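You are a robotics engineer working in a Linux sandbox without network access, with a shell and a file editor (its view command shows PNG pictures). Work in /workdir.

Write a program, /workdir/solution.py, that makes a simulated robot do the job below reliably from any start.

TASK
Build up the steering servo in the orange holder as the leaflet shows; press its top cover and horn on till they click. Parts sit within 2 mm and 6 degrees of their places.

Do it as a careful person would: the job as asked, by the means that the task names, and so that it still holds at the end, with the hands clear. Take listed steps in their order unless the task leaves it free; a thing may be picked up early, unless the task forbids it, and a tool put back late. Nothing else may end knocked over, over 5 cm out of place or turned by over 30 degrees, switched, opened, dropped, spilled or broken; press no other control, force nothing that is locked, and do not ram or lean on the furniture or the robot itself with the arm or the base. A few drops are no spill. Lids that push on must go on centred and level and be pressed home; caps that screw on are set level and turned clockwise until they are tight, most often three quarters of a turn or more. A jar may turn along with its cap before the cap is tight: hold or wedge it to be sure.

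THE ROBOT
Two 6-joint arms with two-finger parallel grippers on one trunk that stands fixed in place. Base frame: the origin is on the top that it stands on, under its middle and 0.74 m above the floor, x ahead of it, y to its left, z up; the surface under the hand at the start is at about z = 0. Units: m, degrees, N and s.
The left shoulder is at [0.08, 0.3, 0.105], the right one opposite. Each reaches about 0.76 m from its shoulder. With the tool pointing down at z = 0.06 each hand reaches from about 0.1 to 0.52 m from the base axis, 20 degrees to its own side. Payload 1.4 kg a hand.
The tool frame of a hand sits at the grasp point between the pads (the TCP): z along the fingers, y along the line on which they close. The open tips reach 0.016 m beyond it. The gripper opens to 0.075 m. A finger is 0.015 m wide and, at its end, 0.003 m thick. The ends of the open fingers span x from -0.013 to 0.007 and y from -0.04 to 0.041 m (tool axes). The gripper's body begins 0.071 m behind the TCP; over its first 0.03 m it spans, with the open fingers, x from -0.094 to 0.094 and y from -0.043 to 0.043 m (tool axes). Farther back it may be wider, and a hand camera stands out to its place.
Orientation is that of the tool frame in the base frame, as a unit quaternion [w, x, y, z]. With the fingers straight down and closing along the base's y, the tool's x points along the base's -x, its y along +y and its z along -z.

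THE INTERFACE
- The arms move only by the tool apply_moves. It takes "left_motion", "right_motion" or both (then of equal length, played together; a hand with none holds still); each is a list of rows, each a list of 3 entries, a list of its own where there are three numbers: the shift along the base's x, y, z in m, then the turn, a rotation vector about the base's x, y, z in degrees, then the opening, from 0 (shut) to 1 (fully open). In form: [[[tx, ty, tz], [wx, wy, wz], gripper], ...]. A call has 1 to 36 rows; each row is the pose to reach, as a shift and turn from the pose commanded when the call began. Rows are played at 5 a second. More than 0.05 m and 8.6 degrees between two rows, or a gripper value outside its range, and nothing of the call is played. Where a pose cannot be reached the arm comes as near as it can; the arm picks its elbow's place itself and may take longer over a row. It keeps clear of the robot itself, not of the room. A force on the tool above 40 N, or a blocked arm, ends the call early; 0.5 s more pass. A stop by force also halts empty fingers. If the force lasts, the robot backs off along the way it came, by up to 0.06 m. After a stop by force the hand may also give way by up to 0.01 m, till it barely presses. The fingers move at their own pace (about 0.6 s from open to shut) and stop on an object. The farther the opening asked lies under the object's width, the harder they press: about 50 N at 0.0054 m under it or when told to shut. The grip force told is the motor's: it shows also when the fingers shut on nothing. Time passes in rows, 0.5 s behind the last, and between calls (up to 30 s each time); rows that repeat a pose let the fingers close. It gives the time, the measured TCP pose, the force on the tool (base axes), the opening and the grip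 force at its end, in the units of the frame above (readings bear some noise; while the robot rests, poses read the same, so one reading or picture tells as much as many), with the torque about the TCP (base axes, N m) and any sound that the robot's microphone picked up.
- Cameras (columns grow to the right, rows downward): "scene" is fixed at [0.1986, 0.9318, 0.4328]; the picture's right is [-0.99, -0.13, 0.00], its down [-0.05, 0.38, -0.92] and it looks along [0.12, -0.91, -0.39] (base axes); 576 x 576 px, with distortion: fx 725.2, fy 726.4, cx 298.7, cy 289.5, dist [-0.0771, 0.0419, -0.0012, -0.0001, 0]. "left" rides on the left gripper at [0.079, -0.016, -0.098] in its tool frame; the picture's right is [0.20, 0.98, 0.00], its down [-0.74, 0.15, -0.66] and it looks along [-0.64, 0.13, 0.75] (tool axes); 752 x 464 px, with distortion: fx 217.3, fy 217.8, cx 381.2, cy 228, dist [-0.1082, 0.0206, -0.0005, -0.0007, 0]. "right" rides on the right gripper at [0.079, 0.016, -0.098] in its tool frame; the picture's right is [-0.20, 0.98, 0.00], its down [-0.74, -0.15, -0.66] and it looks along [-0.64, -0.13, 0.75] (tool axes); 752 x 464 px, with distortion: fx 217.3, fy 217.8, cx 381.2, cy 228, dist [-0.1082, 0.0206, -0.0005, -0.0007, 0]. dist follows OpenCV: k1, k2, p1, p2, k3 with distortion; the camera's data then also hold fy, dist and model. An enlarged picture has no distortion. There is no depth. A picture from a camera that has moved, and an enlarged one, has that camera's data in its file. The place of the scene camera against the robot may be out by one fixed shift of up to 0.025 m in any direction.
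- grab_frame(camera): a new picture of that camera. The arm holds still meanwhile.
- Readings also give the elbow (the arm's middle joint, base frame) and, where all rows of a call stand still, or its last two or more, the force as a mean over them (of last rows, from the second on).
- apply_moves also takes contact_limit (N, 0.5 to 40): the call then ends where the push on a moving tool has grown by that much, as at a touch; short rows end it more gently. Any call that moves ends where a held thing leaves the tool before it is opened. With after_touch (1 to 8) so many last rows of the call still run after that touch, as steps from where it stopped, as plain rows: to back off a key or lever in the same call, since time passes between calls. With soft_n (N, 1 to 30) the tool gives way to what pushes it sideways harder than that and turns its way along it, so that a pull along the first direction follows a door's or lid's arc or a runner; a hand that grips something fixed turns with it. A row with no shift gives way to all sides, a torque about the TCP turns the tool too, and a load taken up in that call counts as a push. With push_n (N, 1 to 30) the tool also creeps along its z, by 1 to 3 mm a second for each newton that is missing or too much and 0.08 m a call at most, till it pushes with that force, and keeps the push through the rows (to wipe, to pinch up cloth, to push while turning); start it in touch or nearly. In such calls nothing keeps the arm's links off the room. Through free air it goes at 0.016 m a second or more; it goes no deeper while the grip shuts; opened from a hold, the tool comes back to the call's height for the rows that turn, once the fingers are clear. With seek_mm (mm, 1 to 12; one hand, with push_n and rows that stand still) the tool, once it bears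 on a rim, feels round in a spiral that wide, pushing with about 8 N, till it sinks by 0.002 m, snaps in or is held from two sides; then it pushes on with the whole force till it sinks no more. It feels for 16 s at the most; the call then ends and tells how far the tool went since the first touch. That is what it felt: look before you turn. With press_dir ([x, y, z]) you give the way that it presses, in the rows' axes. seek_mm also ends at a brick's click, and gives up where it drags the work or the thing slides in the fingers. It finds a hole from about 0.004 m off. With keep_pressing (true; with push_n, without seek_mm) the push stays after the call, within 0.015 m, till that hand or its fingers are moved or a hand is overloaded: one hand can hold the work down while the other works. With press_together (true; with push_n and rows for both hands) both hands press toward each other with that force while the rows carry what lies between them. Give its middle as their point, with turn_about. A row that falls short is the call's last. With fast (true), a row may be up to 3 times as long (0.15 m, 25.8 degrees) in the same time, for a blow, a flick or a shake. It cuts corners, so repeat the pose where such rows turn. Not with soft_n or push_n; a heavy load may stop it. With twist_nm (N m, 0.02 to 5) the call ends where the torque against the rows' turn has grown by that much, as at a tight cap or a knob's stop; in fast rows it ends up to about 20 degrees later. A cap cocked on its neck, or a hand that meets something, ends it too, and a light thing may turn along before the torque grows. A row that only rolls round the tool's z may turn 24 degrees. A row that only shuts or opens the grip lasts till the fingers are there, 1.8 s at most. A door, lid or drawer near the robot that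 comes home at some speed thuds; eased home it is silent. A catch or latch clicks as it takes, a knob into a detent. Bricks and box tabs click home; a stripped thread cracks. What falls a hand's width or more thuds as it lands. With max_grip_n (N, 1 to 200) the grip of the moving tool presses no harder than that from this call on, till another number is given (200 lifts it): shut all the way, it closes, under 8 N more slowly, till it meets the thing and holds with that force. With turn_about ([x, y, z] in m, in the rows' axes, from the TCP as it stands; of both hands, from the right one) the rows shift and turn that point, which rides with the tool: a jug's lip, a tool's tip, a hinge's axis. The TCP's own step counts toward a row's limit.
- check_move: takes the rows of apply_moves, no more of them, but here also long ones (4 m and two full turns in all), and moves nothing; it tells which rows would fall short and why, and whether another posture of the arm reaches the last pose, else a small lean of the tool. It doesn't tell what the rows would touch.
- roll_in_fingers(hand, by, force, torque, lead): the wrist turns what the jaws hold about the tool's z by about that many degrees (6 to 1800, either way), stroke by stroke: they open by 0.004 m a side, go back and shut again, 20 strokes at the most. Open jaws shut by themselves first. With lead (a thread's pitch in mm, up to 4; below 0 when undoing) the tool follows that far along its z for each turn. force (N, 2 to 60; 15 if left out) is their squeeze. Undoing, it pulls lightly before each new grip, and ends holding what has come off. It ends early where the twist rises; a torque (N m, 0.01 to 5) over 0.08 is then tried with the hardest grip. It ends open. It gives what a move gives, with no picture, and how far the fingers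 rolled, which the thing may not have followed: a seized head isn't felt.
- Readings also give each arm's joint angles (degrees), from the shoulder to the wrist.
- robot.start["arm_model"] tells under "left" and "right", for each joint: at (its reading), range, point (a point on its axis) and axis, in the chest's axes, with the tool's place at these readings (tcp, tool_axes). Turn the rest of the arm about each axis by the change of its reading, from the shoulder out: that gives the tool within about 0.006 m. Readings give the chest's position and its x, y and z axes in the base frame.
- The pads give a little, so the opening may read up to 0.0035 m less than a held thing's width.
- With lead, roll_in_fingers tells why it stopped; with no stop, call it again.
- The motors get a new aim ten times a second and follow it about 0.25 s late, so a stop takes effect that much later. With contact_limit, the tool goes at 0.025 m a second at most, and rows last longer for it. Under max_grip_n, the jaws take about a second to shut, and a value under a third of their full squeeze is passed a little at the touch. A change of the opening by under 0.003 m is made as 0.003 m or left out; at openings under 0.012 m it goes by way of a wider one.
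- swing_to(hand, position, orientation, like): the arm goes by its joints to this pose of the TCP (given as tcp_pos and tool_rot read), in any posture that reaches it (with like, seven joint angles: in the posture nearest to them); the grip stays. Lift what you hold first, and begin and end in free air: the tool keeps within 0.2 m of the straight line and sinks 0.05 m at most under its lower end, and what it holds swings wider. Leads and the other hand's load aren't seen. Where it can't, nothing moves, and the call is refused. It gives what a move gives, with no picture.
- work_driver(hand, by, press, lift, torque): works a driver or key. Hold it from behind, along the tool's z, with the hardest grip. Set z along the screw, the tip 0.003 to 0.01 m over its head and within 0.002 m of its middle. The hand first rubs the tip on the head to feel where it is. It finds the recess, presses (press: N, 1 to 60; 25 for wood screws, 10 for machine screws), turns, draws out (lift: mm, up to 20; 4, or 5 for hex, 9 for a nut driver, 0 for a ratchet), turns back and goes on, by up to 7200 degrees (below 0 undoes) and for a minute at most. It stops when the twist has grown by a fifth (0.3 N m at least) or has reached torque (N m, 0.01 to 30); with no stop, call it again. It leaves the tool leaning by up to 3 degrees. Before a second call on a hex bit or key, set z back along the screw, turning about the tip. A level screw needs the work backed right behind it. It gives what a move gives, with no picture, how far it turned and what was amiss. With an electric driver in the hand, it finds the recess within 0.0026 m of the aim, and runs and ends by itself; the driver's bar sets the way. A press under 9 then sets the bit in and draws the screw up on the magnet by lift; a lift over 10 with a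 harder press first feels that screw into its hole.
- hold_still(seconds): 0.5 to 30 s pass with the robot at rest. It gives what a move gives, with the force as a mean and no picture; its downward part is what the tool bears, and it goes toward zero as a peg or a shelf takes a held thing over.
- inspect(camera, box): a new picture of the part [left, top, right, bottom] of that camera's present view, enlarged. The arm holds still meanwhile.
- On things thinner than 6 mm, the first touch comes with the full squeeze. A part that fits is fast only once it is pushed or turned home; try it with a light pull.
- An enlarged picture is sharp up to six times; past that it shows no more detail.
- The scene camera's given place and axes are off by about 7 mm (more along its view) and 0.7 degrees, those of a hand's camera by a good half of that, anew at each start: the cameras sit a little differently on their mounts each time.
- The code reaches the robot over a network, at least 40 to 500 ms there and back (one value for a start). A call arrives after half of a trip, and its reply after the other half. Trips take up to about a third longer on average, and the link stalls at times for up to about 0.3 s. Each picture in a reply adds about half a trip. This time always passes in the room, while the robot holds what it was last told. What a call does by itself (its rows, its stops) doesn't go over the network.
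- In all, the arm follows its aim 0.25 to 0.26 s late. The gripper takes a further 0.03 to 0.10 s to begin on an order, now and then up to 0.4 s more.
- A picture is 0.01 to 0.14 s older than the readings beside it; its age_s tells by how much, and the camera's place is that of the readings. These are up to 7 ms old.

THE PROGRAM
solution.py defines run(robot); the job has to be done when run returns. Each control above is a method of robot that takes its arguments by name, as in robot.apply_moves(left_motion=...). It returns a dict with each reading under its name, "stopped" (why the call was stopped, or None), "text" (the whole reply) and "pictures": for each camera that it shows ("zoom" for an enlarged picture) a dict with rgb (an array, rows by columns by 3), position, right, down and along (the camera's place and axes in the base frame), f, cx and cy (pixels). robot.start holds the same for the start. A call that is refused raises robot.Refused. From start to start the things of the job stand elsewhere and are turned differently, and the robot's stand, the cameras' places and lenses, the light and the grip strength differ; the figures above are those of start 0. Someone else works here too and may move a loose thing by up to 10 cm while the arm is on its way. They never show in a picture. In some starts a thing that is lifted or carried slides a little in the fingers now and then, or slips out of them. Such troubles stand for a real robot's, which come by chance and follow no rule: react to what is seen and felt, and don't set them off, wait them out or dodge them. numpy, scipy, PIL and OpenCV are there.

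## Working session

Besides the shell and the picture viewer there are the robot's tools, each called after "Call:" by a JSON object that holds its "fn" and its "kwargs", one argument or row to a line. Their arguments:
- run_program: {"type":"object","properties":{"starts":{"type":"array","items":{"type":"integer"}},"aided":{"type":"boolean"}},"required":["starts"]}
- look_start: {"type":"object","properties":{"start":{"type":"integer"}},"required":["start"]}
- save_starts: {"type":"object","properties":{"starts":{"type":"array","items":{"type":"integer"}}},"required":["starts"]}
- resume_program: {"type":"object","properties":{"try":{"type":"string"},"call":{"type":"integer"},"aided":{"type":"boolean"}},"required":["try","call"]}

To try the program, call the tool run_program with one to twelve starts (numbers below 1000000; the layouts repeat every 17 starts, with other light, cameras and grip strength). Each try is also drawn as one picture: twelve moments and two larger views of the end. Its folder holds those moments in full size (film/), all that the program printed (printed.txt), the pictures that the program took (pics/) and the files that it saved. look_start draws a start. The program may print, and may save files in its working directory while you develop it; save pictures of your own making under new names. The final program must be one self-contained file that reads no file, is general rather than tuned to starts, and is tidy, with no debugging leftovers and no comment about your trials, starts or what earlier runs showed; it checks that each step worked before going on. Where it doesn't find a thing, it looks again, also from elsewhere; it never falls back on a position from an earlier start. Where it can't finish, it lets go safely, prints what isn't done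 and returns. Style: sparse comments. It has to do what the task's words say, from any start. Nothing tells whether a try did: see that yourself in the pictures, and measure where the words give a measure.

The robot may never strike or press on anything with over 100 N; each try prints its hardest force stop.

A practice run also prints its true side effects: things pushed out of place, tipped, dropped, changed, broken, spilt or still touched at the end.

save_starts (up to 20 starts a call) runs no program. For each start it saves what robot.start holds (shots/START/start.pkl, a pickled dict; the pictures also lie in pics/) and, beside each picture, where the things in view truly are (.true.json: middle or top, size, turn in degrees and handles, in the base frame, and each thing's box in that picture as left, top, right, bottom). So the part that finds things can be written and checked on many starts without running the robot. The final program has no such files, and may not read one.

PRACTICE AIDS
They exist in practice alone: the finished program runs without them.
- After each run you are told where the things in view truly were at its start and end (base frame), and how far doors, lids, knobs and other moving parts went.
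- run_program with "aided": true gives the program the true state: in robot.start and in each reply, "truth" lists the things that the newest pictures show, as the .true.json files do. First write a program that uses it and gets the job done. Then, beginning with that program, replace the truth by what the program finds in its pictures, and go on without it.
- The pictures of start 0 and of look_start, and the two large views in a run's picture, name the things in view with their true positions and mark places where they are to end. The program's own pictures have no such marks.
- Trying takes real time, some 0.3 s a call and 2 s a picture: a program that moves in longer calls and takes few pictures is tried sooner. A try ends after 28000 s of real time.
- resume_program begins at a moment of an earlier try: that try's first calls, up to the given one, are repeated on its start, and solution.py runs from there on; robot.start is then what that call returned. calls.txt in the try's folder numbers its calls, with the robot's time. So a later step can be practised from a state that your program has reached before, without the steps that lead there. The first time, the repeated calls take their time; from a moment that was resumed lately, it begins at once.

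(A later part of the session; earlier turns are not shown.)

```bash
cd /workdir && wc -l src/*.py && cat src/a_geo.py src/b_vis.py
```

```text
  111 src/a_geo.py
  224 src/b_vis.py
  236 src/c_arm.py
  275 src/d_parts.py
  354 src/e_bench.py
  328 src/f_job.py
 1528 total
"""Builds the steering servo in the orange holder. Lengths are in mm, angles in degrees."""
import collections
import copy
import itertools

import cv2
import numpy as np
from numpy.linalg import inv, norm
from scipy.ndimage import gaussian_filter1d
from scipy.spatial import ConvexHull
from scipy.spatial.transform import Rotation


class Trouble(Exception):
    """A step did not work; it may be tried again."""


# ---------------------------------------------------------------- geometry

def frame(R=None, p=(0, 0, 0)):
    T = np.eye(4)
    if R is not None:
        T[:3, :3] = R
    T[:3, 3] = p
    return T


def rot(v):
    return cv2.Rodrigues(np.radians(np.asarray(v, float)))[0]


def rotvec(R):
    return Rotation.from_matrix(R).as_rotvec(degrees=True)


def flat(x, y, z=0, yaw=0):
    return frame(rot([0, 0, yaw]), (x, y, z))


def nudge(T, d):
    return T @ frame(rot(d[3:]), d[:3])


def twist(T):
    return np.r_[T[:3, 3], rotvec(T[:3, :3])]


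def shifted(T, d):
    return frame(None, d) @ T


def raised(T, h):
    return shifted(T, (0, 0, h))


def carry(T, P):
    return np.asarray(P, float) @ T[:3, :3].T + T[:3, 3]


def heading(T):
    return np.degrees(np.arctan2(T[1, 0] - T[0, 1], T[0, 0] + T[1, 1]))


def tilt(T):
    return np.degrees(np.arccos(np.clip(T[2, 2], -1, 1)))


def level(T, z):
    return flat(T[0, 3], T[1, 3], z, heading(T))


def wrap(a, period=360):
    return (a + period / 2) % period - period / 2


def ring(r, z, x=0, y=0, n=48):
    a = np.arange(n) * 2 * np.pi / n
    return np.c_[x + r * np.cos(a), y + r * np.sin(a), np.full(n, float(z))]


def drum(r, z0, z1, x=0, y=0):
    return np.r_[ring(r, z0, x, y), ring(r, z1, x, y)]


def teeth(n, r, z):
    a = (np.arange(n)[:, None] + [-0.02, 0.15, 0.43, 0.6]).ravel() * 2 * np.pi / n
    radii = np.tile([r - 0.6, r + 0.58, r + 0.58, r - 0.6], n)
    return np.c_[radii * np.cos(a), radii * np.sin(a), np.full(4 * n, float(z))]


def grid(xs, ys, zs):
    return np.array(list(itertools.product(xs, ys, zs)), float)


def rect(a, b, z, r=0.01, x=0):
    t = np.radians(np.linspace(0, 90, 5))
    return np.concatenate([
        np.c_[x + sx * (a - r) + r * np.cos(t + k * np.pi / 2), sy * (b - r) + r * np.sin(t + k * np.pi / 2), [z] * 5]
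        for k, (sx, sy) in enumerate(((1, 1), (-1, 1), (-1, -1), (1, -1)))])


def box(a, b, z0, z1, r=0.01, top=0.0, bottom=0.0, x=0):
    """A box with half sides a and b, rounded at its upright, top and bottom edges."""
    layers = []
    for z, bevel, inward in ((z0, bottom, 1), (z1, top, -1)):
        for u in np.radians([0, 22, 45, 68, 90] if bevel else [0]):
            inset = bevel * (1 - np.cos(u))
            layers.append(rect(a - inset, b - inset, z + inward * bevel * (1 - np.sin(u)), max(r - inset, 0.01), x))
    return np.concatenate(layers)


# ---------------------------------------------------------------- fitting outlines to pictures

class Shot:
    """A picture, split into brightness, red-green and green-blue."""

    def __init__(self, pic):
        self.rgb = pic['rgb']
        self.h, self.w = self.rgb.shape[:2]
        self.f = np.array([pic['f'], pic.get('fy', pic['f'])])
        self.c = np.array([pic['cx'], pic['cy']])
        self.dist = pic.get('dist')
        self.told = frame(np.array([pic['right'], pic['down'], pic['along']]).T, np.array(pic['position']) * 1e3)
        r, g, b = cv2.split(cv2.GaussianBlur(self.rgb.astype(np.float32), (0, 0), 0.7))
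        s = r + g + b + 30
        self.ch = np.dstack([np.log(s), (r - g) / s, (g - b) / s])
        self.hidden = []

    def shrunk(self, k):
        small = copy.copy(self)
        small.rgb = cv2.resize(self.rgb, None, fx=k, fy=k, interpolation=cv2.INTER_AREA)
        small.h, small.w = small.rgb.shape[:2]
        small.f, small.c, small.hidden = self.f * k, (self.c + 0.5) * k - 0.5, [poly * k for poly in self.hidden]
        small.ch = cv2.resize(self.ch, None, fx=k, fy=k, interpolation=cv2.INTER_AREA)
        return small

    def project(self, T, P):
        C = carry(T, P)
        x = C[..., :2] / np.maximum(C[..., 2:], 1.0)
        if self.dist is not None:
            k1, k2, p1, p2, _ = self.dist
            r2 = np.minimum((x * x).sum(-1, keepdims=True), 6)
            x = x * (1 + k1 * r2 + k2 * r2 * r2) + 2 * x[..., :1] * x[..., 1:] * [p1, p2] + (r2 + 2 * x * x) * [p2, p1]
        return x * self.f + self.c

    def ground(self, camera, uv, z):
        """Where the rays through these pixels meet the level z."""
        x = (np.reshape(uv, (-1, 2)) - self.c) / self.f
        if self.dist is not None:
            seen = x.copy()
            for _ in range(12):
                r2 = np.minimum((x * x).sum(-1, keepdims=True), 6)
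                x = seen / (1 + self.dist[0] * r2 + self.dist[1] * r2 * r2)
        d = np.c_[x, np.ones(len(x))] @ camera[:3, :3].T
        return camera[:3, 3] + d * (z - camera[2, 3]) / np.minimum(d[:, 2:], -1e-3)

    def hull(self, T, P):
        uv = self.project(T, P)
        i = cv2.convexHull(np.clip(uv, -2e4, 2e4).astype(np.float32), returnPoints=False).ravel()
        return i, uv[i]

    def shows(self, uv, hidden=None, margin=3):
        ok = (uv > 4).all(1) & (uv < [self.w - 5, self.h - 5]).all(1)
        for poly in self.hidden if hidden is None else hidden:
            e = np.roll(poly, -1, 0) - poly
            n = np.c_[e[:, 1], -e[:, 0]] / (norm(e, axis=1)[:, None] + 1e-9)
            ok &= (uv @ n.T - (n * poly).sum(1)).max(1) > margin
        return ok

    def colours(self):
        """Maps of the plain colours, judged against the green mat; 0.5 where the view is blocked."""
        rgb = cv2.GaussianBlur(self.rgb.astype(np.float32), (0, 0), 0.8) + 1
        r, g, b = cv2.split(rgb)
        green = (g > 1.12 * r) & (g > b) & (g > 25)
        mat = np.median(rgb[green] if green.mean() > 0.02 else rgb.reshape(-1, 3), 0)
        h, s, v = cv2.split(cv2.cvtColor(rgb * np.float32([0.77, 1, 0.84] / mat), cv2.COLOR_RGB2HSV))
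        mat = (h > 95) & (h < 175) & (s > 0.1) & (s < 0.42)
        maps = dict(mat=mat, other=~mat, pale=~mat & (s < 0.22) & (v > 1.3), grey=~mat & (s < 0.3) & (v > 0.6),
                    dark=~mat & (v < 0.7) & (s < 0.45), red=((h < 14) | (h > 340)) & (s > 0.45),
                    orange=(h > 14) & (h < 34) & (s > 0.55), brass=(h > 34) & (h < 60) & (s > 0.5),
                    green=(h > 110) & (h < 165) & (s > 0.42), blue=(h > 195) & (h < 245) & (s > 0.45))
        blocked = np.ones((self.h, self.w), np.uint8)
        blocked[1:-1, 1:-1] = 0
        for poly in self.hidden:
            cv2.fillConvexPoly(blocked, np.int32(np.clip(poly, -2e4, 2e4)), 1)
        return {name: np.where(blocked, 0.5, m).astype(np.float32) for name, m in maps.items()}


def sample(image, uv):
    g = np.float32(uv).reshape(len(uv), -1, 2)
    v = cv2.remap(image, g[..., 0], g[..., 1], cv2.INTER_LINEAR, borderMode=cv2.BORDER_REPLICATE)
    return v.reshape(uv.shape[:-1] + image.shape[2:])


class Piece:
    """A convex solid, a mark on the top (face 1) or underside (face -1), or a toothed loop. A model lists them from the top down.

    cue weighs the picture's channels so that their sum is higher inside the outline than outside.
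    The sides of a glossy box lose their colour when they are seen nearly edge on.
    """

    def __init__(self, P, cue=None, name='', either=False, face=0, loop=False, glossy=False, weight=1.0, above=-1e3):
        self.P, self.cue, self.name, self.above = np.asarray(P, float), cue, name, above
        self.either, self.face, self.loop, self.glossy, self.weight = either, face, loop, glossy, weight


def middle(model):
    return np.mean([piece.P.mean(0) for piece in model if piece.cue], 0)


def outline(shot, T, model, step=5):
    """Points and outward normals along the visible outlines of a model."""
    hidden, edges, eye = list(shot.hidden), [], inv(T)[:3, 3]
    for piece in model if eye[2] > 0 else model[::-1]:
        i, cover = shot.hull(T, piece.P)
        if len(i) < 3 or piece.face and piece.face * (eye[2] - piece.P[0, 2]) < 0.15 * norm(eye):
            continue
        if piece.cue is not None:
            P = piece.P if piece.loop else piece.P[i]
            poly = shot.project(T, P)
            e = np.roll(poly, -1, 0) - poly
            length = norm(e, axis=1)
            run = np.r_[0, np.cumsum(length)]
            if piece.loop:
                s = run[:-1] + length / 2
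            else:
                n = int(np.clip(run[-1] / step, 12, 500))
                s = (np.arange(n) + 0.5) * run[-1] / n
            j = np.searchsorted(run, s) - 1
            t = ((s - run[j]) / length[j])[:, None]
            X = P[j] * (1 - t) + np.roll(P, -1, 0)[j] * t
            uv, N = shot.project(T, X), np.c_[e[j, 1], -e[j, 0]] / length[j, None]
            ok = shot.shows(uv, hidden) & (X[:, 2] > piece.above)
            if piece.glossy:
                slant = (eye - X) * np.sign(X) / norm(eye - X, axis=1)[:, None]
                ok &= ~((np.abs(X) > piece.P.max(0) - 1.2) & (slant > 0.005) & (slant < 0.2))[:, :2].any(1)
            if ok.any():
                edges.append(dict(piece=piece, X=X[ok], uv=uv[ok], N=N[ok]))
        if not piece.face:
            hidden.append(cover)
    return edges


def seek_edges(shot, T, model, reach):
    edges = outline(shot, T, model)
    across, off = np.arange(-reach - 3, reach + 4), np.arange(-reach, reach + 1)
    for edge in edges:
        piece, N = edge['piece'], edge['N']
        along = np.arange(-1, 2) if piece.loop else np.arange(-2, 3)
        grid = (edge['uv'][:, None, None] + (N[:, ::-1] * [-1, 1])[:, None, None] * along[:, None, None]
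                + N[:, None, None] * across[:, None])
        profile = sample(shot.ch, grid).mean(1) @ np.float32(piece.cue)
        d = -gaussian_filter1d(profile, 1.0, axis=1, order=1)[:, 2:-2]
        d = np.abs(d) if piece.either else d
        mid = d[:, 1:-1]
        peak = (mid >= d[:, :-2]) & (mid > d[:, 2:]) & (mid > 0)
        score = np.sqrt(mid * peak) * np.exp(-0.5 * (off / (0.8 * reach)) ** 2)
        j, rows = score.argmax(1), np.arange(len(d))
        a, b, c = d[rows, j], d[rows, j + 1], d[rows, j + 2]
        edge['off'] = off[j] + np.clip(0.5 * (a - c) / np.minimum(a - 2 * b + c, -1e-9), -0.5, 0.5)
        edge['w'] = np.clip((b - 0.008) / 0.03, 0, 1) * peak[rows, j] * piece.weight
    return edges


class Fit:
    """The pose T of a model before the camera, pulled onto the picture's edges."""

    def __init__(self, shot, T, model, sigma, reaches=(12, 8, 5, 3, 2), prior=None):
        prior = T if prior is None else prior
        stiff = np.array(sigma, float) ** -2
        self.shot, self.T, self.quality, self.count, self.merit, self.share = shot, T, 0.0, 0, 0.0, {}
        for reach in reaches:
            edges = seek_edges(shot, T, model, reach)
            if not edges:
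                return
            X, N, uv, off, strength = (np.concatenate([e[k] for e in edges]) for k in ('X', 'N', 'uv', 'off', 'w'))
            J = np.array([((shot.project(nudge(T, d), X) - uv) * N).sum(1) for d in np.eye(6) * 0.01]).T / 0.01
            drift, x = twist(inv(prior) @ T), np.zeros(6)
            for c in np.geomspace(reach, max(reach / 4, 0.7), 6):
                w = strength / (1 + ((off - J @ x) / c) ** 2) ** 2 / (2 * c) ** 2
                H = J.T @ (J * w[:, None]) + np.diag(stiff)
                x = np.linalg.solve(H, J.T @ (w * off) - drift * stiff)
            T = nudge(T, x)
        good = (np.abs(off - J @ x) < 1.2) & (strength > 0.1)
        names = np.array([e['piece'].name for e in edges for _ in e['X']])
        weights = np.array([e['piece'].weight for e in edges for _ in e['X']])
        self.T, self.cov, self.quality, self.count = T, inv(H), np.average(good, weights=weights), good.sum()
        self.merit = good @ weights * self.quality
        self.share = {name: good[names == name].mean() for name in set(names.tolist())}


def slide(shot, poses, model, reach, steps=14):
    """Each pose shifted across the picture, by up to reach pixels, to where it fits best, with its score."""
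    k = max(1.0, reach / steps)
    blurred = cv2.GaussianBlur(shot.ch, (0, 0), 0.7 * k)
    gx, gy = (cv2.Sobel(blurred, cv2.CV_32F, *a) * k / 8 for a in ((1, 0), (0, 1)))
    s = np.arange(-reach, reach + 0.1, k)
    shifts = np.stack(np.meshgrid(s, s), -1).reshape(-1, 2)
    slopes = {p.cue: np.dstack([gx @ np.float32(p.cue), gy @ np.float32(p.cue)]) for p in model if p.cue}
    slid = []
    for T in poses:
        total, n = np.zeros(len(shifts)), 15.0
        for edge in outline(shot, T, model, 4 * k):
            piece, N = edge['piece'], np.float32(edge['N'])
            g = sample(slopes[piece.cue], np.float32(edge['uv'])[:, None] + np.float32(shifts))
            d = -g[..., 0] * N[:, :1] - g[..., 1] * N[:, 1:]
            d = (np.abs(d) if piece.either else d) - 0.5 * np.abs(g[..., 0] * N[:, 1:] - g[..., 1] * N[:, :1])
            total += np.tanh(np.maximum(d, 0) / 0.05).sum(0) * piece.weight
            n += len(N) * piece.weight
        j = total.argmax()
        depth = carry(T, middle(model))[2]
        slid.append((total[j] / n, shifted(T, np.r_[shifts[j] / shot.f * depth, 0])))
    return slid


def foremost(slid, n):
    return [T for _, T in sorted(slid, key=lambda s: -s[0])[:n]]


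def match(shot, poses, model, reach, turns=(0,), slant=1.0):
    """The best fit of a model within reach of one of the poses, turned by one of these angles and tipped by about slant."""
    if reach >= 10 and any(piece.loop for piece in model):
        toothless = [Piece(p.P * [0.97, 0.97, 1], p.cue, either=True, face=p.face) if p.loop else p for p in model]
        poses, reach = [match(shot, poses, toothless, reach, (0,), slant).T], 3
    ray = carry(poses[0], middle(model))
    depths = (0, -0.04, 0.04, -0.08, 0.08)[:1 if reach < 10 else 3 if slant < 2 else 5]
    tries = [shifted(T, ray * d) @ flat(0, 0, 0, a) for T in poses for a in turns for d in depths]
    pixels = reach * shot.f[0] / ray[2]
    first = int(np.clip(pixels / 7, 3, 12))
    sigma = (reach, reach, reach, slant, slant, 6)
    fits = [Fit(shot, T, model, sigma, sorted({first, (first + 3) // 2, 3}, reverse=True) + [2, 2])
            for T in foremost(slide(shot, tries, model, pixels), 4 if len(poses) == 1 else 8)]
    return max(fits, key=lambda f: f.count * f.quality)
```

```bash
cd /workdir && cat src/c_arm.py src/d_parts.py
```

```text
# ---------------------------------------------------------------- the arms

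DOWN = np.diag([-1.0, 1.0, -1.0])
TIP = 16.0
FULL_GAP = 75.0
WRIST_TO_TCP = np.array([44.0, 0.0, 166.3])
SHOULDER, UPPER_ARM, FOREARM, WRIST = np.array([20.0, 105.0]), 264.0, np.array([245.0, 60.0]), 74.0
JOINT_LOW = np.array([-145, -88, 2, -88, -88, -118])
JOINT_HIGH = np.array([145, 118, 175, 88, 88, 118])
FINGER_CUE = (-0.5, 3, -2)


def hand(p, yaw, lean=0):
    """A tool pose; the camera looks toward yaw, and lean swings the fingertips that way."""
    return frame(rot([0, 0, yaw]) @ rot([0, -lean, 0]) @ DOWN, p)


def finger_solids(gap):
    """Generous bounds of both fingers in the tool frame."""
    low = [(7.5, 0, 16.6), (7.5, 3.4, 16.6), (-3.5, 0, 16.6), (-3.5, 3.4, 16.6)]
    mid = [(7.5, 0, 0), (7.5, 6.5, 0), (-23, 0, 0), (-23, 6.5, 0)]
    high = [(7.5, 0, -40), (7.5, 32, -40), (-75, 0, -40), (-75, 20, -40)]
    return [(np.array(a + b) + [0, gap / 2, 0]) * [1, s, 1] for s in (-1, 1) for a, b in ((low, mid), (mid, high))]


def fingertips(gap):
    tip = np.array([(7, 0.06, 15.7), (7, 2.0, 16.35), (7, 3, 15.5), (-3.3, 0.06, 15.7), (7, 0, 0), (7, 5.77, 0), (-19, 0, 0)])
    rest = Piece([(7, y, z) for y in (-60, 60) for z in (1, -30)])
    return [Piece((tip + [0, gap / 2, 0]) * [1, s, 1], FINGER_CUE, f'tip{s}') for s in (1, -1)] + [rest]


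class Arm:
    """One arm. Its true pose is the read one corrected by joint offsets that are learnt from pictures."""

    SPREAD = np.array([1.5, 2, 2.5, 3, 3, 2, 12, 12, 8, 1.2, 1.2, 1.0, 0.4, 0.4, 0.3])

    def __init__(self, robot, side):
        self.robot, self.side = robot, side
        start = robot.start
        self.base = np.array(start['arm_model'][side]['point'][0][:2]) * 1e3 + np.array(start['chest position'][:2]) * 1e3
        self.error, self.cov = np.zeros(15), np.diag(self.SPREAD ** 2)
        self.take(start)
        self.aim, self.seen_at, self.grip = self.read, self.read, self.gap
        self.wide = Shot(start['pictures'][side])
        self.mount = inv(self.read) @ self.wide.told
        self.calibrated, self.oriented, self.clicked, self.load = False, False, False, None

    def call(self, control, **arguments):
        try:
            reply = getattr(self.robot, control)(**arguments)
        except self.robot.Refused as refusal:
            raise Trouble(f'{control} was refused: {refusal}') from None
        self.clicked |= any(word in str(reply.get('heard')) for word in ('snap', 'click'))
        return reply

    def take(self, reply):
        w, x, y, z = reply[self.side + '_tool_rot']
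        self.read = frame(Rotation.from_quat([x, y, z, w]).as_matrix(), np.array(reply[self.side + '_tcp_pos']) * 1e3)
        self.gap = reply[self.side + '_opening'] * 1e3
        self.force = np.array(reply.get(self.side + '_mean force', reply[self.side + '_contact_force']))

    def joints(self, T):
        """Base azimuth, shoulder, elbow, wrist pitch, wrist swing and roll for a pose."""
        W = T[:3, 3] - T[:3, :3] @ WRIST_TO_TCP - [*self.base, 0]
        azimuth = np.degrees(np.arctan2(W[1], W[0]))
        M = rot([0, 0, -azimuth]) @ T[:3, :3] @ DOWN
        pitch, swing, roll = np.arctan2(M[0, 2], M[2, 2]), -np.arcsin(np.clip(M[1, 2], -1, 1)), np.arctan2(M[1, 0], M[1, 1])
        d = np.array([norm(W[:2]), W[2]]) + WRIST * np.array([np.sin(pitch), np.cos(pitch)]) - SHOULDER
        a, b = UPPER_ARM, norm(FOREARM)
        bend = np.arccos(np.clip((d @ d - a * a - b * b) / (2 * a * b), -1, 1))
        shoulder = np.arctan2(d[0], d[1]) - np.arctan2(b * np.sin(bend), a + b * np.cos(bend))
        elbow = bend + np.arctan2(FOREARM[1], FOREARM[0])
        return np.r_[azimuth, np.degrees([shoulder, elbow, np.pi + pitch - shoulder - elbow, swing, roll])]

    def links(self, q):
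        """The frames of the elbow, the wrist and the tool at these joint angles."""
        shoulder = flat(*self.base, 0, q[0]) @ frame(rot([0, q[1], 0]), (SHOULDER[0], 0, SHOULDER[1]))
        elbow = shoulder @ frame(rot([0, q[2] - 90, 0]), (0, 0, UPPER_ARM))
        wrist = elbow @ frame(rot([0, q[3] - 90, 0]), (FOREARM[0], 0, FOREARM[1]))
        R = rot([q[4], 0, 0]) @ rot([0, 0, q[5]]) @ DOWN
        return elbow, wrist, wrist @ frame(R, R @ WRIST_TO_TCP - [0, 0, WRIST])

    def true(self, q, error=None):
        e = self.error if error is None else error
        T = self.links(q + e[:6])[2]
        return frame(rot(e[12:]) @ T[:3, :3], T[:3, 3] + e[6:9] + e[9:12])

    def solve(self, T):
        """The joint readings at which the tool truly has this pose."""
        e = self.error
        return self.joints(frame(rot(-e[12:]) @ T[:3, :3], T[:3, 3] - e[6:9] - e[9:12])) - e[:6]

    def slack(self, T):
        """How far the joints are from their ends at this pose; below zero it is out of reach."""
        q = self.solve(T)
        return min((q - JOINT_LOW).min(), (JOINT_HIGH - q).min(), (q[2] + self.error[2] - 22) / 2)

    @property
    def pose(self):
        return self.true(self.joints(self.read))

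    @property
    def camera(self):
        return self.pose @ self.mount

    @property
    def lag(self):
        """How far the hand stays above its aim; it presses with about 0.7 N for each mm."""
        return self.read[2, 3] - self.aim[2, 3]

    def correct(self, fit, size, place, doubt):
        """Learns the arm's error from a thing seen near place, and returns the thing's best pose."""
        moved = twist(inv(self.seen_at) @ self.read)
        keep = np.r_[np.ones(9), np.full(6, np.exp(-norm(moved[:3]) / 120 - norm(moved[3:]) / 50))]
        self.seen_at, self.error = self.read, self.error * keep
        play = np.r_[np.zeros(9), 0.6, 0.6, 0.4, 0.08, 0.08, 0.1]
        self.cov = self.cov * np.outer(keep, keep) + np.diag(self.SPREAD ** 2 * (1 - keep ** 2) + play ** 2)
        q, V = self.joints(self.read), np.diag(np.array(doubt, float) ** 2)
        ray = np.r_[fit.T[:3, 3] @ fit.T[:3, :3], 0, 0, 0]
        noise = 4 * fit.cov + np.outer(ray, ray) * (0.1 / size) ** 2 + np.diag([0.03] * 3 + [12 / size] * 3) ** 2

        def miss(e):
            return twist(inv(place) @ self.true(q, e) @ self.mount @ fit.T)

        e = self.error
        for _ in range(3):
            y = miss(e)
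            H = np.array([miss(e + d) - y for d in np.eye(15) * 0.01]).T / 0.01
            S = inv(H @ self.cov @ H.T + V + noise)
            pull = S @ (y + H @ (self.error - e))
            e = self.error - self.cov @ H.T @ pull
        self.error, self.cov = e, self.cov - self.cov @ H.T @ S @ H @ self.cov
        return nudge(place, V @ pull)

    def play(self, poses, rest=1, **options):
        """Sends poses, as the motors would read them, as rows."""
        for k in range(0, len(poses), 30):
            part = poses[k:k + 30]
            rows = [[list((T[:3, 3] - self.aim[:3, 3]) / 1e3), list(rotvec(T[:3, :3] @ self.aim[:3, :3].T)),
                     float(np.clip(self.grip / FULL_GAP, 0, 1))] for T in part]
            rows += rows[-1:] * (rest if k + 30 >= len(poses) else 0)
            reply = self.call('apply_moves', **{self.side + '_motion': rows}, **options)
            self.take(reply)
            hitch = reply['stopped'] or 'out of reach' in reply['text'] and f'the {self.side} arm cannot get there'
            self.aim = self.read if hitch else part[-1]
            if self.load and self.grip < self.load.width and self.gap < self.load.width - 4:
                raise Trouble(f'the {self.load.name} slipped out of the fingers')
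            if hitch:
                raise Trouble(hitch)

    def follow(self, way, pace=30.0, **options):
        """Goes through these joint readings in even rows."""
        poses, last = [], self.joints(self.aim)
        for q in way:
            ends = [self.links(last + (q - last) * t)[2] for t in np.linspace(0, 1, 5)]
            steps = np.array([twist(inv(a) @ b) for a, b in zip(ends, ends[1:])])
            n = int(4 * max(norm(steps[:, :3], axis=1).max() / pace, norm(steps[:, 3:], axis=1).max() / 7)) + 1
            poses += [self.links(last + (q - last) * (i + 1) / n)[2] for i in range(n)]
            last = q
        self.play(poses, **options)

    def line(self, T, pace=10.0, **options):
        """Aims straight at a true pose."""
        A = self.true(self.joints(self.aim))
        d, w = T[:3, 3] - A[:3, 3], rotvec(T[:3, :3] @ A[:3, :3].T)
        n = int(max(norm(d) / pace, norm(w) / 6)) + 1
        way = [frame(rot(w * t) @ A[:3, :3], A[:3, 3] + d * t) for t in np.arange(1, n + 1) / n]
        self.play([self.links(self.solve(P))[2] for P in way], **options)

    def moved(self, d=(0, 0, 0), turn=(0, 0, 0)):
        """The aim, shifted and turned. Small turns only add play."""
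        A = self.true(self.joints(self.aim))
        return frame(rot(np.multiply(turn, norm(turn) > 0.7)) @ A[:3, :3], A[:3, 3] + d)

    def step(self, d, turn=(0, 0, 0), **options):
        self.line(self.moved(d, turn), **options)

    def swoop(self, d, turn):
        """A step that ends from above, each joint from the same side every time, so that friction repeats itself."""
        T = self.moved(d, turn)
        q = self.solve(T)
        up = self.solve(raised(T, 8)) - q
        back = up + 0.6 * np.where(up < -0.01, -1, 1)
        self.follow([self.solve(self.moved((0, 0, max(d[2], 0) + 4)))] + [q + back * t for t in (1, 1, 0.75, 0.5, 0.25, 0)])

    def toward(self, T):
        """The shift and the turn that are missing to a pose."""
        now = self.pose
        return T[:3, 3] - now[:3, 3], rotvec(T[:3, :3] @ now[:3, :3].T)

    def set_gap(self, gap, **options):
        self.grip = gap
        self.play([self.aim], rest=3, **options)

    def settle(self):
        """In free air the hand comes to rest near its aim."""
        off = twist(inv(self.aim) @ self.read)
        if norm(off[:3]) > 10 or norm(off[3:]) > 3:
            self.aim = self.read
            raise Trouble(f'the {self.side} arm did not get through')

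    def dress(self, pic):
        shot = Shot(pic)
        solids = finger_solids(self.gap) + [box(50, 70, -110, -40, x=-42)]
        if self.load:
            solids += [carry(self.load.held, P) for P in self.load.solids]
        shot.hidden = [shot.hull(inv(self.mount), P)[1] for P in solids]
        return shot

    def snap(self):
        return self.dress(self.call('grab_frame', camera=self.side)['pictures'][self.side])

    def zoom(self, points, margin):
        """An enlarged picture of these points in the tool frame."""
        wide, C = self.wide, carry(inv(self.mount), points)
        uv = wide.project(np.eye(4), C)
        pad = margin * wide.f[0] / max(C[:, 2].mean(), 50)
        size = np.array([wide.w, wide.h])
        low, high = np.clip(uv.min(0) - pad, 0, size), np.clip(uv.max(0) + pad, 0, size)
        half = size / 2 * np.clip(((high - low) / size).max(), 1 / 6, 0.7)
        mid = np.clip((low + high) / 2, half, size - half)
        corners = [int(v) for v in np.r_[mid - half, mid + half]]
        return self.dress(self.call('inspect', camera=self.side, box=corners)['pictures']['zoom'])

    def calibrate(self):
        """Finds where the camera truly sits, from the fingertips."""
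        model = fingertips(self.gap)
        shot = self.zoom(np.r_[model[0].P[:4], model[1].P[:4]], 12)
        shot.hidden, told = [], inv(self.mount)
        poses = slide(shot, [shifted(told, (0, 0, z)) for z in range(-16, 17, 2)], model, shot.f[0] * 0.09, 30)
        fits = [Fit(shot, T, model, (9, 9, 9, 0.6, 0.3, 0.6), (8, 5, 3, 2, 2), told) for T in foremost(poses, 4)]
        fit = max(fits, key=lambda f: f.quality)
        if len(fit.share) == 2 and min(fit.share.values()) > 0.8:
            self.mount, self.calibrated = inv(fit.T), True


# ---------------------------------------------------------------- the things on the bench

DARK, LIGHT, RED, NOT_RED, NOT_MAT = (-1, 0, 0), (1, 0, 0), (0, 1.5, -1.5), (0, -2, 0), (0.3, 3, -1.5)
FLOOR, RIM, DECK = 6.0, 24.0, 38.0
MIDDLE_PIN, OUTPUT_PIN = -1.0, 16.0
PEG_SEAT, LENGTH = 20.0, 66.0


class Thing:
    """model: its outlines; solids: convex bounds; paint: points and their colours; marks: colour, place and size of a patch."""

    def __init__(self, name, model, solids, paint=(), marks=(), period=360):
        self.name, self.model, self.solids, self.paint, self.marks, self.period = name, model, solids, paint, marks, period
        self.points = np.concatenate(solids)
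        self.size = np.ptp(self.points, axis=0).max()
        self.planes = [np.unique(ConvexHull(P).equations.round(3), axis=0) for P in solids]
        self.turns = np.arange(0, period, min(9, period / 4)) if period else (0,)
        self.pose, self.last, self.pegged = None, None, False

    @property
    def tumbled(self):
        return self.pose is not None and tilt(self.pose) > 4

    def lose(self, where):
        self.pose, self.last, self.pegged = None, where[:3, 3] * [1, 1, 0], False

    def distance(self, P, floor=-10):
        """The least distance from these points to what stands out over the height floor."""
        local = carry(inv(self.pose), P)
        tall = [E for E, S in zip(self.planes, self.solids) if S[:, 2].max() + self.pose[2, 3] > floor + 3]
        return min([(local @ E[:, :3].T + E[:, 3]).max(1).min() for E in tall] + [1e3])


class Part(Thing):
    """A piece of the servo.

    across, height, force: how it is gripped; seat: its x and z on the case; mouth: the z at which it meets its guide;
    rough: its outlines from any side; rests: the tilts at which it lies still.
    """

    def __init__(self, *looks, across, height, force, seat, mouth, rough, rests, peg=None, leeway=0, period=360, clicks=False):
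        super().__init__(*looks, period=period)
        self.across, self.height, self.force, self.seat, self.mouth = across, height, force, seat, mouth
        self.rough, self.rests, self.peg, self.leeway, self.clicks = rough, rests, peg, leeway, clicks
        self.boxy, self.pegged, self.held, self.tried = period == 360, peg is not None, None, []
        self.middle = (self.points.min(0) + self.points.max(0)) / 2
        self.detail, self.stroke = 1.6 if self.boxy else 3, mouth - seat[1]

    @property
    def lengthwise(self):
        """A box on its side or its back is taken by its ends."""
        return self.boxy and self.tumbled and (abs(self.pose[2, 1]) > abs(self.pose[2, 0]) + 0.35 or tilt(self.pose) > 135)

    @property
    def width(self):
        return LENGTH if self.lengthwise else self.across

    @property
    def opening(self):
        return min(self.width + 14, FULL_GAP)

    def bottom(self, pose):
        return carry(pose, self.points)[:, 2].min()

    def yaw(self, pose):
        """The yaw of a hand that closes squarely on the part; None if any will do."""
        x, y, _ = pose[:3, 0 if self.lengthwise else 1] if self.boxy else np.cross(pose[:3, 2], (0, 0, 1))
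        return np.degrees(np.arctan2(-x, y)) if np.hypot(x, y) > 0.2 else None

    def attitudes(self):
        """Ways in which it may lie, each with whether it would rest so on a flat top."""
        if self.boxy:
            tips = [(t, 0, 0) for t in range(0, 360, 30)] + [(0, -25, 0), (0, 25, 0)]
        else:
            tips = [(t, 0, 0) for t in (0, 20, 45, 70, 90, 110, 140, 160, 180) if self.period or t <= 90]
        return [(rot([0, 0, a]) @ rot(v), v[0] in self.rests and not v[1])
                for v in tips for a in range(0, 360, 15 if self.boxy else 20 if v[0] % 180 else 360)]


def make_holder():
    body = box(38.7, 21.6, FLOOR, RIM)
    screws = [Piece(np.r_[ring(3.26, FLOOR, x, y), ring(2, FLOOR + 1.5, x, y)], DARK, 'screws')
              for x in (-55.5, 55.5) for y in (-33.2, 33.2)]
    model = [Piece(rect(38.7, 21.6, RIM), LIGHT, 'rim', either=True, face=1, weight=0.5),
             Piece(body, (0, 1.5, 1.5), 'frame'), *screws, Piece(box(62.44, 40.09, FLOOR - 1.4, FLOOR, 0.8, 0.7, 0.7), NOT_MAT, 'plate')]
    paint = [(np.r_[grid(range(-36, 37, 12), (-19, 19), [21]), grid((-36, 36), (-7, 7), [21])], 'orange'),
             (np.r_[grid((-57, 57), (-24, 0, 24), [FLOOR]), grid((-45, 45), (-35, 35), [FLOOR])], 'grey')]
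    return Thing('holder', model, [body, box(62.5, 40, 0, FLOOR)], paint, [('orange', (0, 0, 18), 60)], 180)


def make_block():
    slab = box(80, 50, 2.4, 12, 1.5, 1, 1)
    pegs = grid((-52, 0, 52), (-26, 26), [12])
    model = [Piece(drum(12.6, z, 47 if (x, y) == (0, -26) else 30, x, y)) for x, y, z in pegs] + [Piece(slab, NOT_MAT, 'slab')]
    paint = [(np.r_[grid(range(-75, 76, 25), (-45, 45), [12]), grid((-75, -26, 26, 75), (-20, 0, 20), [12])], 'other'),
             (grid((-75, -26, 26, 75), (-44, 0, 44), [12]), 'grey'),
             (np.r_[grid(range(-80, 81, 40), (-62, 62), [6]), grid((-92, 92), (-40, 0, 40), [6])], 'mat')]
    marks = [('brass', (-52, -26, 24), 23), ('green', (52, 26, 23), 13)]
    return Thing('peg block', model, [slab] + [drum(6, z, 22.5, x, y)[::6] for x, y, z in pegs], paint, marks)


def make_leaflet():
    def face(xs, heights):
        return np.array([(x, -93 + 151 * h, 265 * h) for x in xs for h in heights])

    along = range(-200, 201, 25)
    paint = [(face(along, (0.025, 0.05)), 'pale'), (face((-203, -70, 70, 203), np.linspace(0.05, 0.95, 7)), 'pale'),
             (face(along[::2], (0.04, 0.1, 0.2, 0.35)), 'other'),
             (grid(along, (-104, -116), [0]), 'mat'), (grid((-240, -222, 222, 240), (-95, -75), [0]), 'mat')]
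    return Thing('leaflet', [], [np.r_[face((-210, 210), (0, 1)), grid((-210, 210), [100], [0])]], paint)


def make_mast():
    mast = Thing('mast', [], [drum(55, 0, 45), np.r_[ring(45, 45), ring(25, 150)], drum(25, 0, 900)])
    mast.pose = np.eye(4)
    return mast


def make_pedestal(base):
    pedestal = Thing('pedestal', [], [box(60, 120, 0, 32), drum(56, 0, 172)])
    pedestal.pose = flat(*base)
    return pedestal


def case_model(sunk):
    """The case's outlines, less what lies under the height sunk."""
    pins = [Piece(np.r_[drum(r, DECK, DECK + 21 - 0.8 * r, x), ring(0.8 * r, DECK + 21 - 0.35 * r, x), ring(0.4 * r, DECK + 21, x)],
                  NOT_RED, 'pins', weight=0.3, above=DECK + 7) for r, x in ((1.55, MIDDLE_PIN), (2.05, OUTPUT_PIN))]
    studs = [Piece(drum(2.6, DECK, DECK + 2.5, x, y)) for x in (-28.5, 28.5) for y in (-11, 11)]
    return [*pins, Piece(drum(3.6, DECK, DECK + 5, -15.6)), Piece(ring(7.24, DECK, -15.6), NOT_RED, 'motor', face=1), *studs,
            Piece(box(32.95, 15.92, 12.5, DECK, 1.6, 1.6, 0.3), RED, 'body', glossy=True, above=sunk),
            Piece(box(32.95, 15.92, 0, 12.5, 1.6, 0.3, 1.6), (-0.5, 0, -1), 'foot', glossy=True, above=sunk)]


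def make_case():
    paint = [(grid((-29, -6, 8, 29), (-12, 12), [DECK]), 'red'), (grid((-25, 0, 25), [0], [15]), 'other'),
             (np.r_[grid((-42, 42), (-10, 10), [20]), grid((-20, 20), (-27, 27), [20])], 'mat')]
    return Part('case', case_model(-1), [box(33, 16, 0, DECK), box(10.5, 2, DECK, 59.5, x=8)], paint, [('red', (0, 0, 28), 62)],
                across=32, height=27, force=40, seat=(0, 0), mouth=RIM - FLOOR, rough=case_model(-1), rests=(0, 90, 180, 270))


def make_cover():
    grey = (-0.3, 4, -3)
    top = [Piece(ring(4.66, 28.85, OUTPUT_PIN), LIGHT, 'bore', either=True, face=1, weight=0.5),
           Piece(ring(8.94, 28.8, OUTPUT_PIN), NOT_RED, 'inner', face=1, weight=0.4),
           Piece(drum(12.94, 28.7, 29.1, OUTPUT_PIN), (0, 2, 0), 'outer', face=1)]
    body = Piece(box(33, 15.8, 0, 28.7, 4, 2.1), grey, 'body', weight=0.7)
    model = [*top, *[Piece(box(5, 13, 2, 9, x=x)) for x in (-37.5, 37.5)], body]
    rough = [*top, body, *[Piece(box(4.5, 12, 4, 7, x=x), grey, 'lugs') for x in (-37.5, 37.5)],
             Piece(rect(31, 14, 0, 2), DARK, 'mouth', face=-1, weight=0.7)]
    paint = [(ring(11, 29, OUTPUT_PIN, n=10), 'red'), (grid((-29, -15, 0), (-12, 12), [27]), 'dark'), (grid((-25, 0), [0], [8]), 'other')]
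    return Part('top cover', model, [box(33, 16, 0, 29), box(42, 12, 4, 7)], paint, [('red', (OUTPUT_PIN, 0, 29), 22)],
                across=32, height=17, force=45, seat=(0, DECK), mouth=DECK + 40.5, rough=rough, rests=(0, 90, 180, 270), clicks=True)


def make_gear(name, colour, cue, cogs, radius, thick, tall, bore, hub, **fitting):
    shaft = tall > 2 * radius
    hole = Piece(ring(bore, tall), LIGHT, 'bore', either=True, face=1, weight=2)
    model = [hole, Piece(drum(hub, thick, tall)), Piece(teeth(cogs, radius + 0.5, thick), LIGHT, 'teeth', either=True, face=1, loop=True)]
    faces = [Piece(ring(radius + 0.4, z), LIGHT, 'face', either=True, face=face, weight=0.5) for z, face in ((thick, 1), (0, -1))]
    rough = [hole, Piece(drum(4 if shaft else hub, thick, tall), LIGHT, 'hub', either=True, weight=1 if shaft else 0.5), faces[0],
             Piece(drum(radius + 0.8, 0, thick), cue, 'disc', either=shaft), faces[1],
             Piece(ring(2.1 if shaft else bore, 0), DARK, 'bore', face=-1, weight=2)]
    paint = [(ring(8, thick, n=10), colour), (ring(18, 0, n=10), 'mat')]
    return Part(name, model, [drum(radius + 1.1, 0, thick), drum(hub, thick, tall)], paint, [(colour, (0, 0, thick), 23)],
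                across=2 * radius, height=thick / 2, force=20, mouth=DECK + 21, rough=rough, rests=(0, 110 if shaft else 180),
                leeway=15, period=360 / cogs, **fitting)


def make_ring(name, model, thick, colour, patch, **fitting):
    """A ring that is the same either way up."""
    rough = model + [Piece(p.P * [1, 1, 0], p.cue, p.name, p.either, -1, weight=p.weight) for p in model if p.face]
    paint = [(ring(6, thick - 1, n=8), colour), (ring(20, 0, n=10), 'mat')]
    return Part(name, model, [drum(8, 0, thick)], paint, [(colour, (0, 0, thick - 1), patch)], across=16, mouth=DECK + 40.5,
                rough=rough, rests=(0, 90), leeway=180, period=0, **fitting)


def make_horn():
    bore, disc = Piece(ring(3.75, 11), DARK, 'bore', face=1), Piece(drum(14, 6.15, 11), (0, -1, -1.5), 'disc')
    holes = [Piece(ring(1.22, 11, x, y, 16), DARK, 'holes', face=1) for x, y, _ in ring(10.58, 0, n=8)]
    rough = [Piece(ring(3.75, 11), LIGHT, 'bore', either=True, face=1, weight=1.5), disc,
             Piece(drum(7, 0, 6), LIGHT, 'hub', either=True, weight=0.5), Piece(ring(3.9, 0), DARK, 'bore', face=-1, weight=1.5)]
    paint = [(ring(7, 11, n=8), 'blue'), (ring(20, 0, n=10), 'mat')]
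    return Part('horn', [bore, *holes, disc], [drum(14, 6, 11), drum(7, 0, 6)], paint, [('blue', (0, 0, 9), 28)], across=28, height=8,
                force=40, seat=(OUTPUT_PIN, DECK + 33), mouth=DECK + 40.5, rough=rough, rests=(0, 180), period=45, clicks=True)


def make_parts():
    """All parts, in the leaflet's order."""
    bearing = [Piece(ring(5.29, 5), (0, 2, 2), 'inner', face=1), Piece(ring(6.77, 5), (0, -2, -2), 'outer', face=1),
               Piece(np.r_[drum(8, 0.6, 4.4), ring(7.5, 5)], LIGHT, 'race', either=True, weight=0.4)]
    seal = [Piece(ring(5.24, 4), LIGHT, 'lip', either=True, face=1, weight=0.4),
            Piece(np.r_[drum(8, 1.3, 2.85), ring(6.6, 0), ring(6.9, 4)], NOT_RED, 'rim')]
    return [
        make_case(),
        make_gear('white gear', 'pale', (1, 1, 0), 39, 11, 4, 9, 1.72, 5.6, peg=(52, -26), seat=(MIDDLE_PIN, DECK)),
        make_gear('brass gear', 'brass', (0, 2, 2), 41, 11.5, 4, 9.2, 2.17, 5.6, peg=(-52, -26), seat=(OUTPUT_PIN, DECK + 4.5)),
        make_gear('black gear', 'dark', (-1, 1, -1), 41, 11.5, 4, 10.1, 1.68, 6.1, peg=(-52, 26), seat=(MIDDLE_PIN, DECK + 9)),
        make_gear('output gear', 'grey', (1, 3, -1.5), 39, 11, 5, 27, 1.08, 5.2, peg=(0, -26), seat=(OUTPUT_PIN, DECK + 13.5)),
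        make_ring('ball bearing', bearing, 5, 'other', 17, height=2.5, force=20, peg=(0, 26), seat=(OUTPUT_PIN, DECK + 21.2)),
        make_cover(),
        make_ring('dust seal', seal, 4, 'green', 13, height=1.2, force=12, peg=(52, 26), seat=(OUTPUT_PIN, DECK + 29)),
        make_horn()]


class View:
    """A wide picture from a hand."""

    def __init__(self, arm):
        self.arm, self.q, self.shot = arm, arm.joints(arm.read), arm.snap()
        self.colours = self.shot.colours()

    @property
    def camera(self):
        return self.arm.true(self.q) @ self.arm.mount

    def patches(self, thing):
        """Spots where a patch of the right colour and size lies, each with the patch's place on the thing."""
        camera = self.camera
        for colour, mark, size in thing.marks:
            _, _, stats, middles = cv2.connectedComponentsWithStats(np.uint8(self.colours[colour] > 0.9))
            for area, uv in zip(stats[1:, cv2.CC_STAT_AREA], middles[1:]):
                if area >= 8:
                    p, across, down = self.shot.ground(camera, uv + [[0, 0], [1, 0], [0, 1]], mark[2])
                    slant = (camera[2, 3] - p[2]) / norm(camera[:3, 3] - p)
                    if slant > 0.35 and 0.45 < np.sqrt(area * norm(np.cross(across - p, down - p)) * slant ** 0.5) / size < 1.35:
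                        yield p, np.array(mark, float)

    def guesses(self, thing):
        """Likely poses of a thing, the best first."""
        near, yaws = grid(range(-12, 13, 3), range(-12, 13, 3), [0]), np.arange(0, thing.period if thing.period > 90 else 1, 4)
        found = [agreement([self], thing, p + near, yaws, mark) for p, mark in self.patches(thing)]
        return [T for score, T in sorted(found, key=lambda f: -f[0]) if score > 0.72]

    def cover(self, spots, P):
        """For each spot, the share of these points round it at which something hides the mat."""
        return (sample(self.colours['other'], self.shot.project(inv(self.camera), spots[:, None] + P)) > 0.9).mean(1)


def agreement(views, thing, spots, yaws, mark=(0, 0, 0)):
    """The pose, of all these spots and yaws, at which the thing's colours agree best with the views."""
    turns, score = np.array([rot([0, 0, a]).T for a in yaws]), np.zeros((len(spots), len(yaws)))
    for view, (P, colour), k in itertools.product(views, thing.paint, range(0, len(spots), 100)):
        uv = view.shot.project(inv(view.camera), spots[k:k + 100, None, None] + (P - mark) @ turns)
        score[k:k + 100] += sample(view.colours[colour], uv).mean(-1) / len(thing.paint) / len(views)
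    i, j = np.unravel_index(cv2.blur(score, (3, 1)).argmax(), score.shape)
    return score[i, j], flat(*spots[i], yaws[j]) @ frame(None, -np.array(mark))


Finding = collections.namedtuple('Finding', 'merit quality place pose')


def recognise(part, looks, p, reach):
    """The pose near p, of all in which a part may lie, that fits these pictures and their cameras best."""
    attitudes, findings = part.attitudes(), []
    slid = [slide(shot, [inv(camera) @ frame(R, p - R @ part.middle) for R, _ in attitudes], part.rough, reach * part.detail, 20)
            for shot, camera in looks]
    scores = [sum(s[i][0] for s in slid) * (1 + 0.15 * rests) for i, (_, rests) in enumerate(attitudes)]
    for i in np.argsort(scores)[-12:]:
        R, rests = attitudes[i]
        slant = 8 if not rests else 1 if abs(R[2, 2]) > 0.99 else 4
        fits = [Fit(shot, s[i][1], part.rough, (8, 8, 8, slant, slant, 8), (6, 4, 3, 2, 2)) for (shot, _), s in zip(looks, slid)]
        seen = [camera @ fit.T for (_, camera), fit in zip(looks, fits)]
        places = [carry(T, part.middle) for T in seen]
        rays = [m - camera[:3, 3] for m, (_, camera) in zip(places, looks)]
        trust = [np.eye(3) - 0.97 * np.outer(r, r) / (r @ r) for r in rays]
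        place = np.linalg.solve(sum(trust), sum(W @ m for W, m in zip(trust, places)))
        R = Rotation.from_matrix([T[:3, :3] for T in seen]).mean().as_matrix()
        spread = np.mean([(m - place) @ W @ (m - place) / 50 + (tilt(frame(R.T) @ T) / 20) ** 2 for W, m, T in zip(trust, places, seen)])
        quality = np.mean([fit.quality * (fit.count >= 15) for fit in fits]) / (1 + spread)
        merit = np.mean([fit.merit for fit in fits]) * (1 + 0.15 * rests) / (1 + spread)
        findings.append(Finding(merit, quality, place, frame(R, place - R @ part.middle)))
    return max(findings, key=lambda f: f.merit)
```

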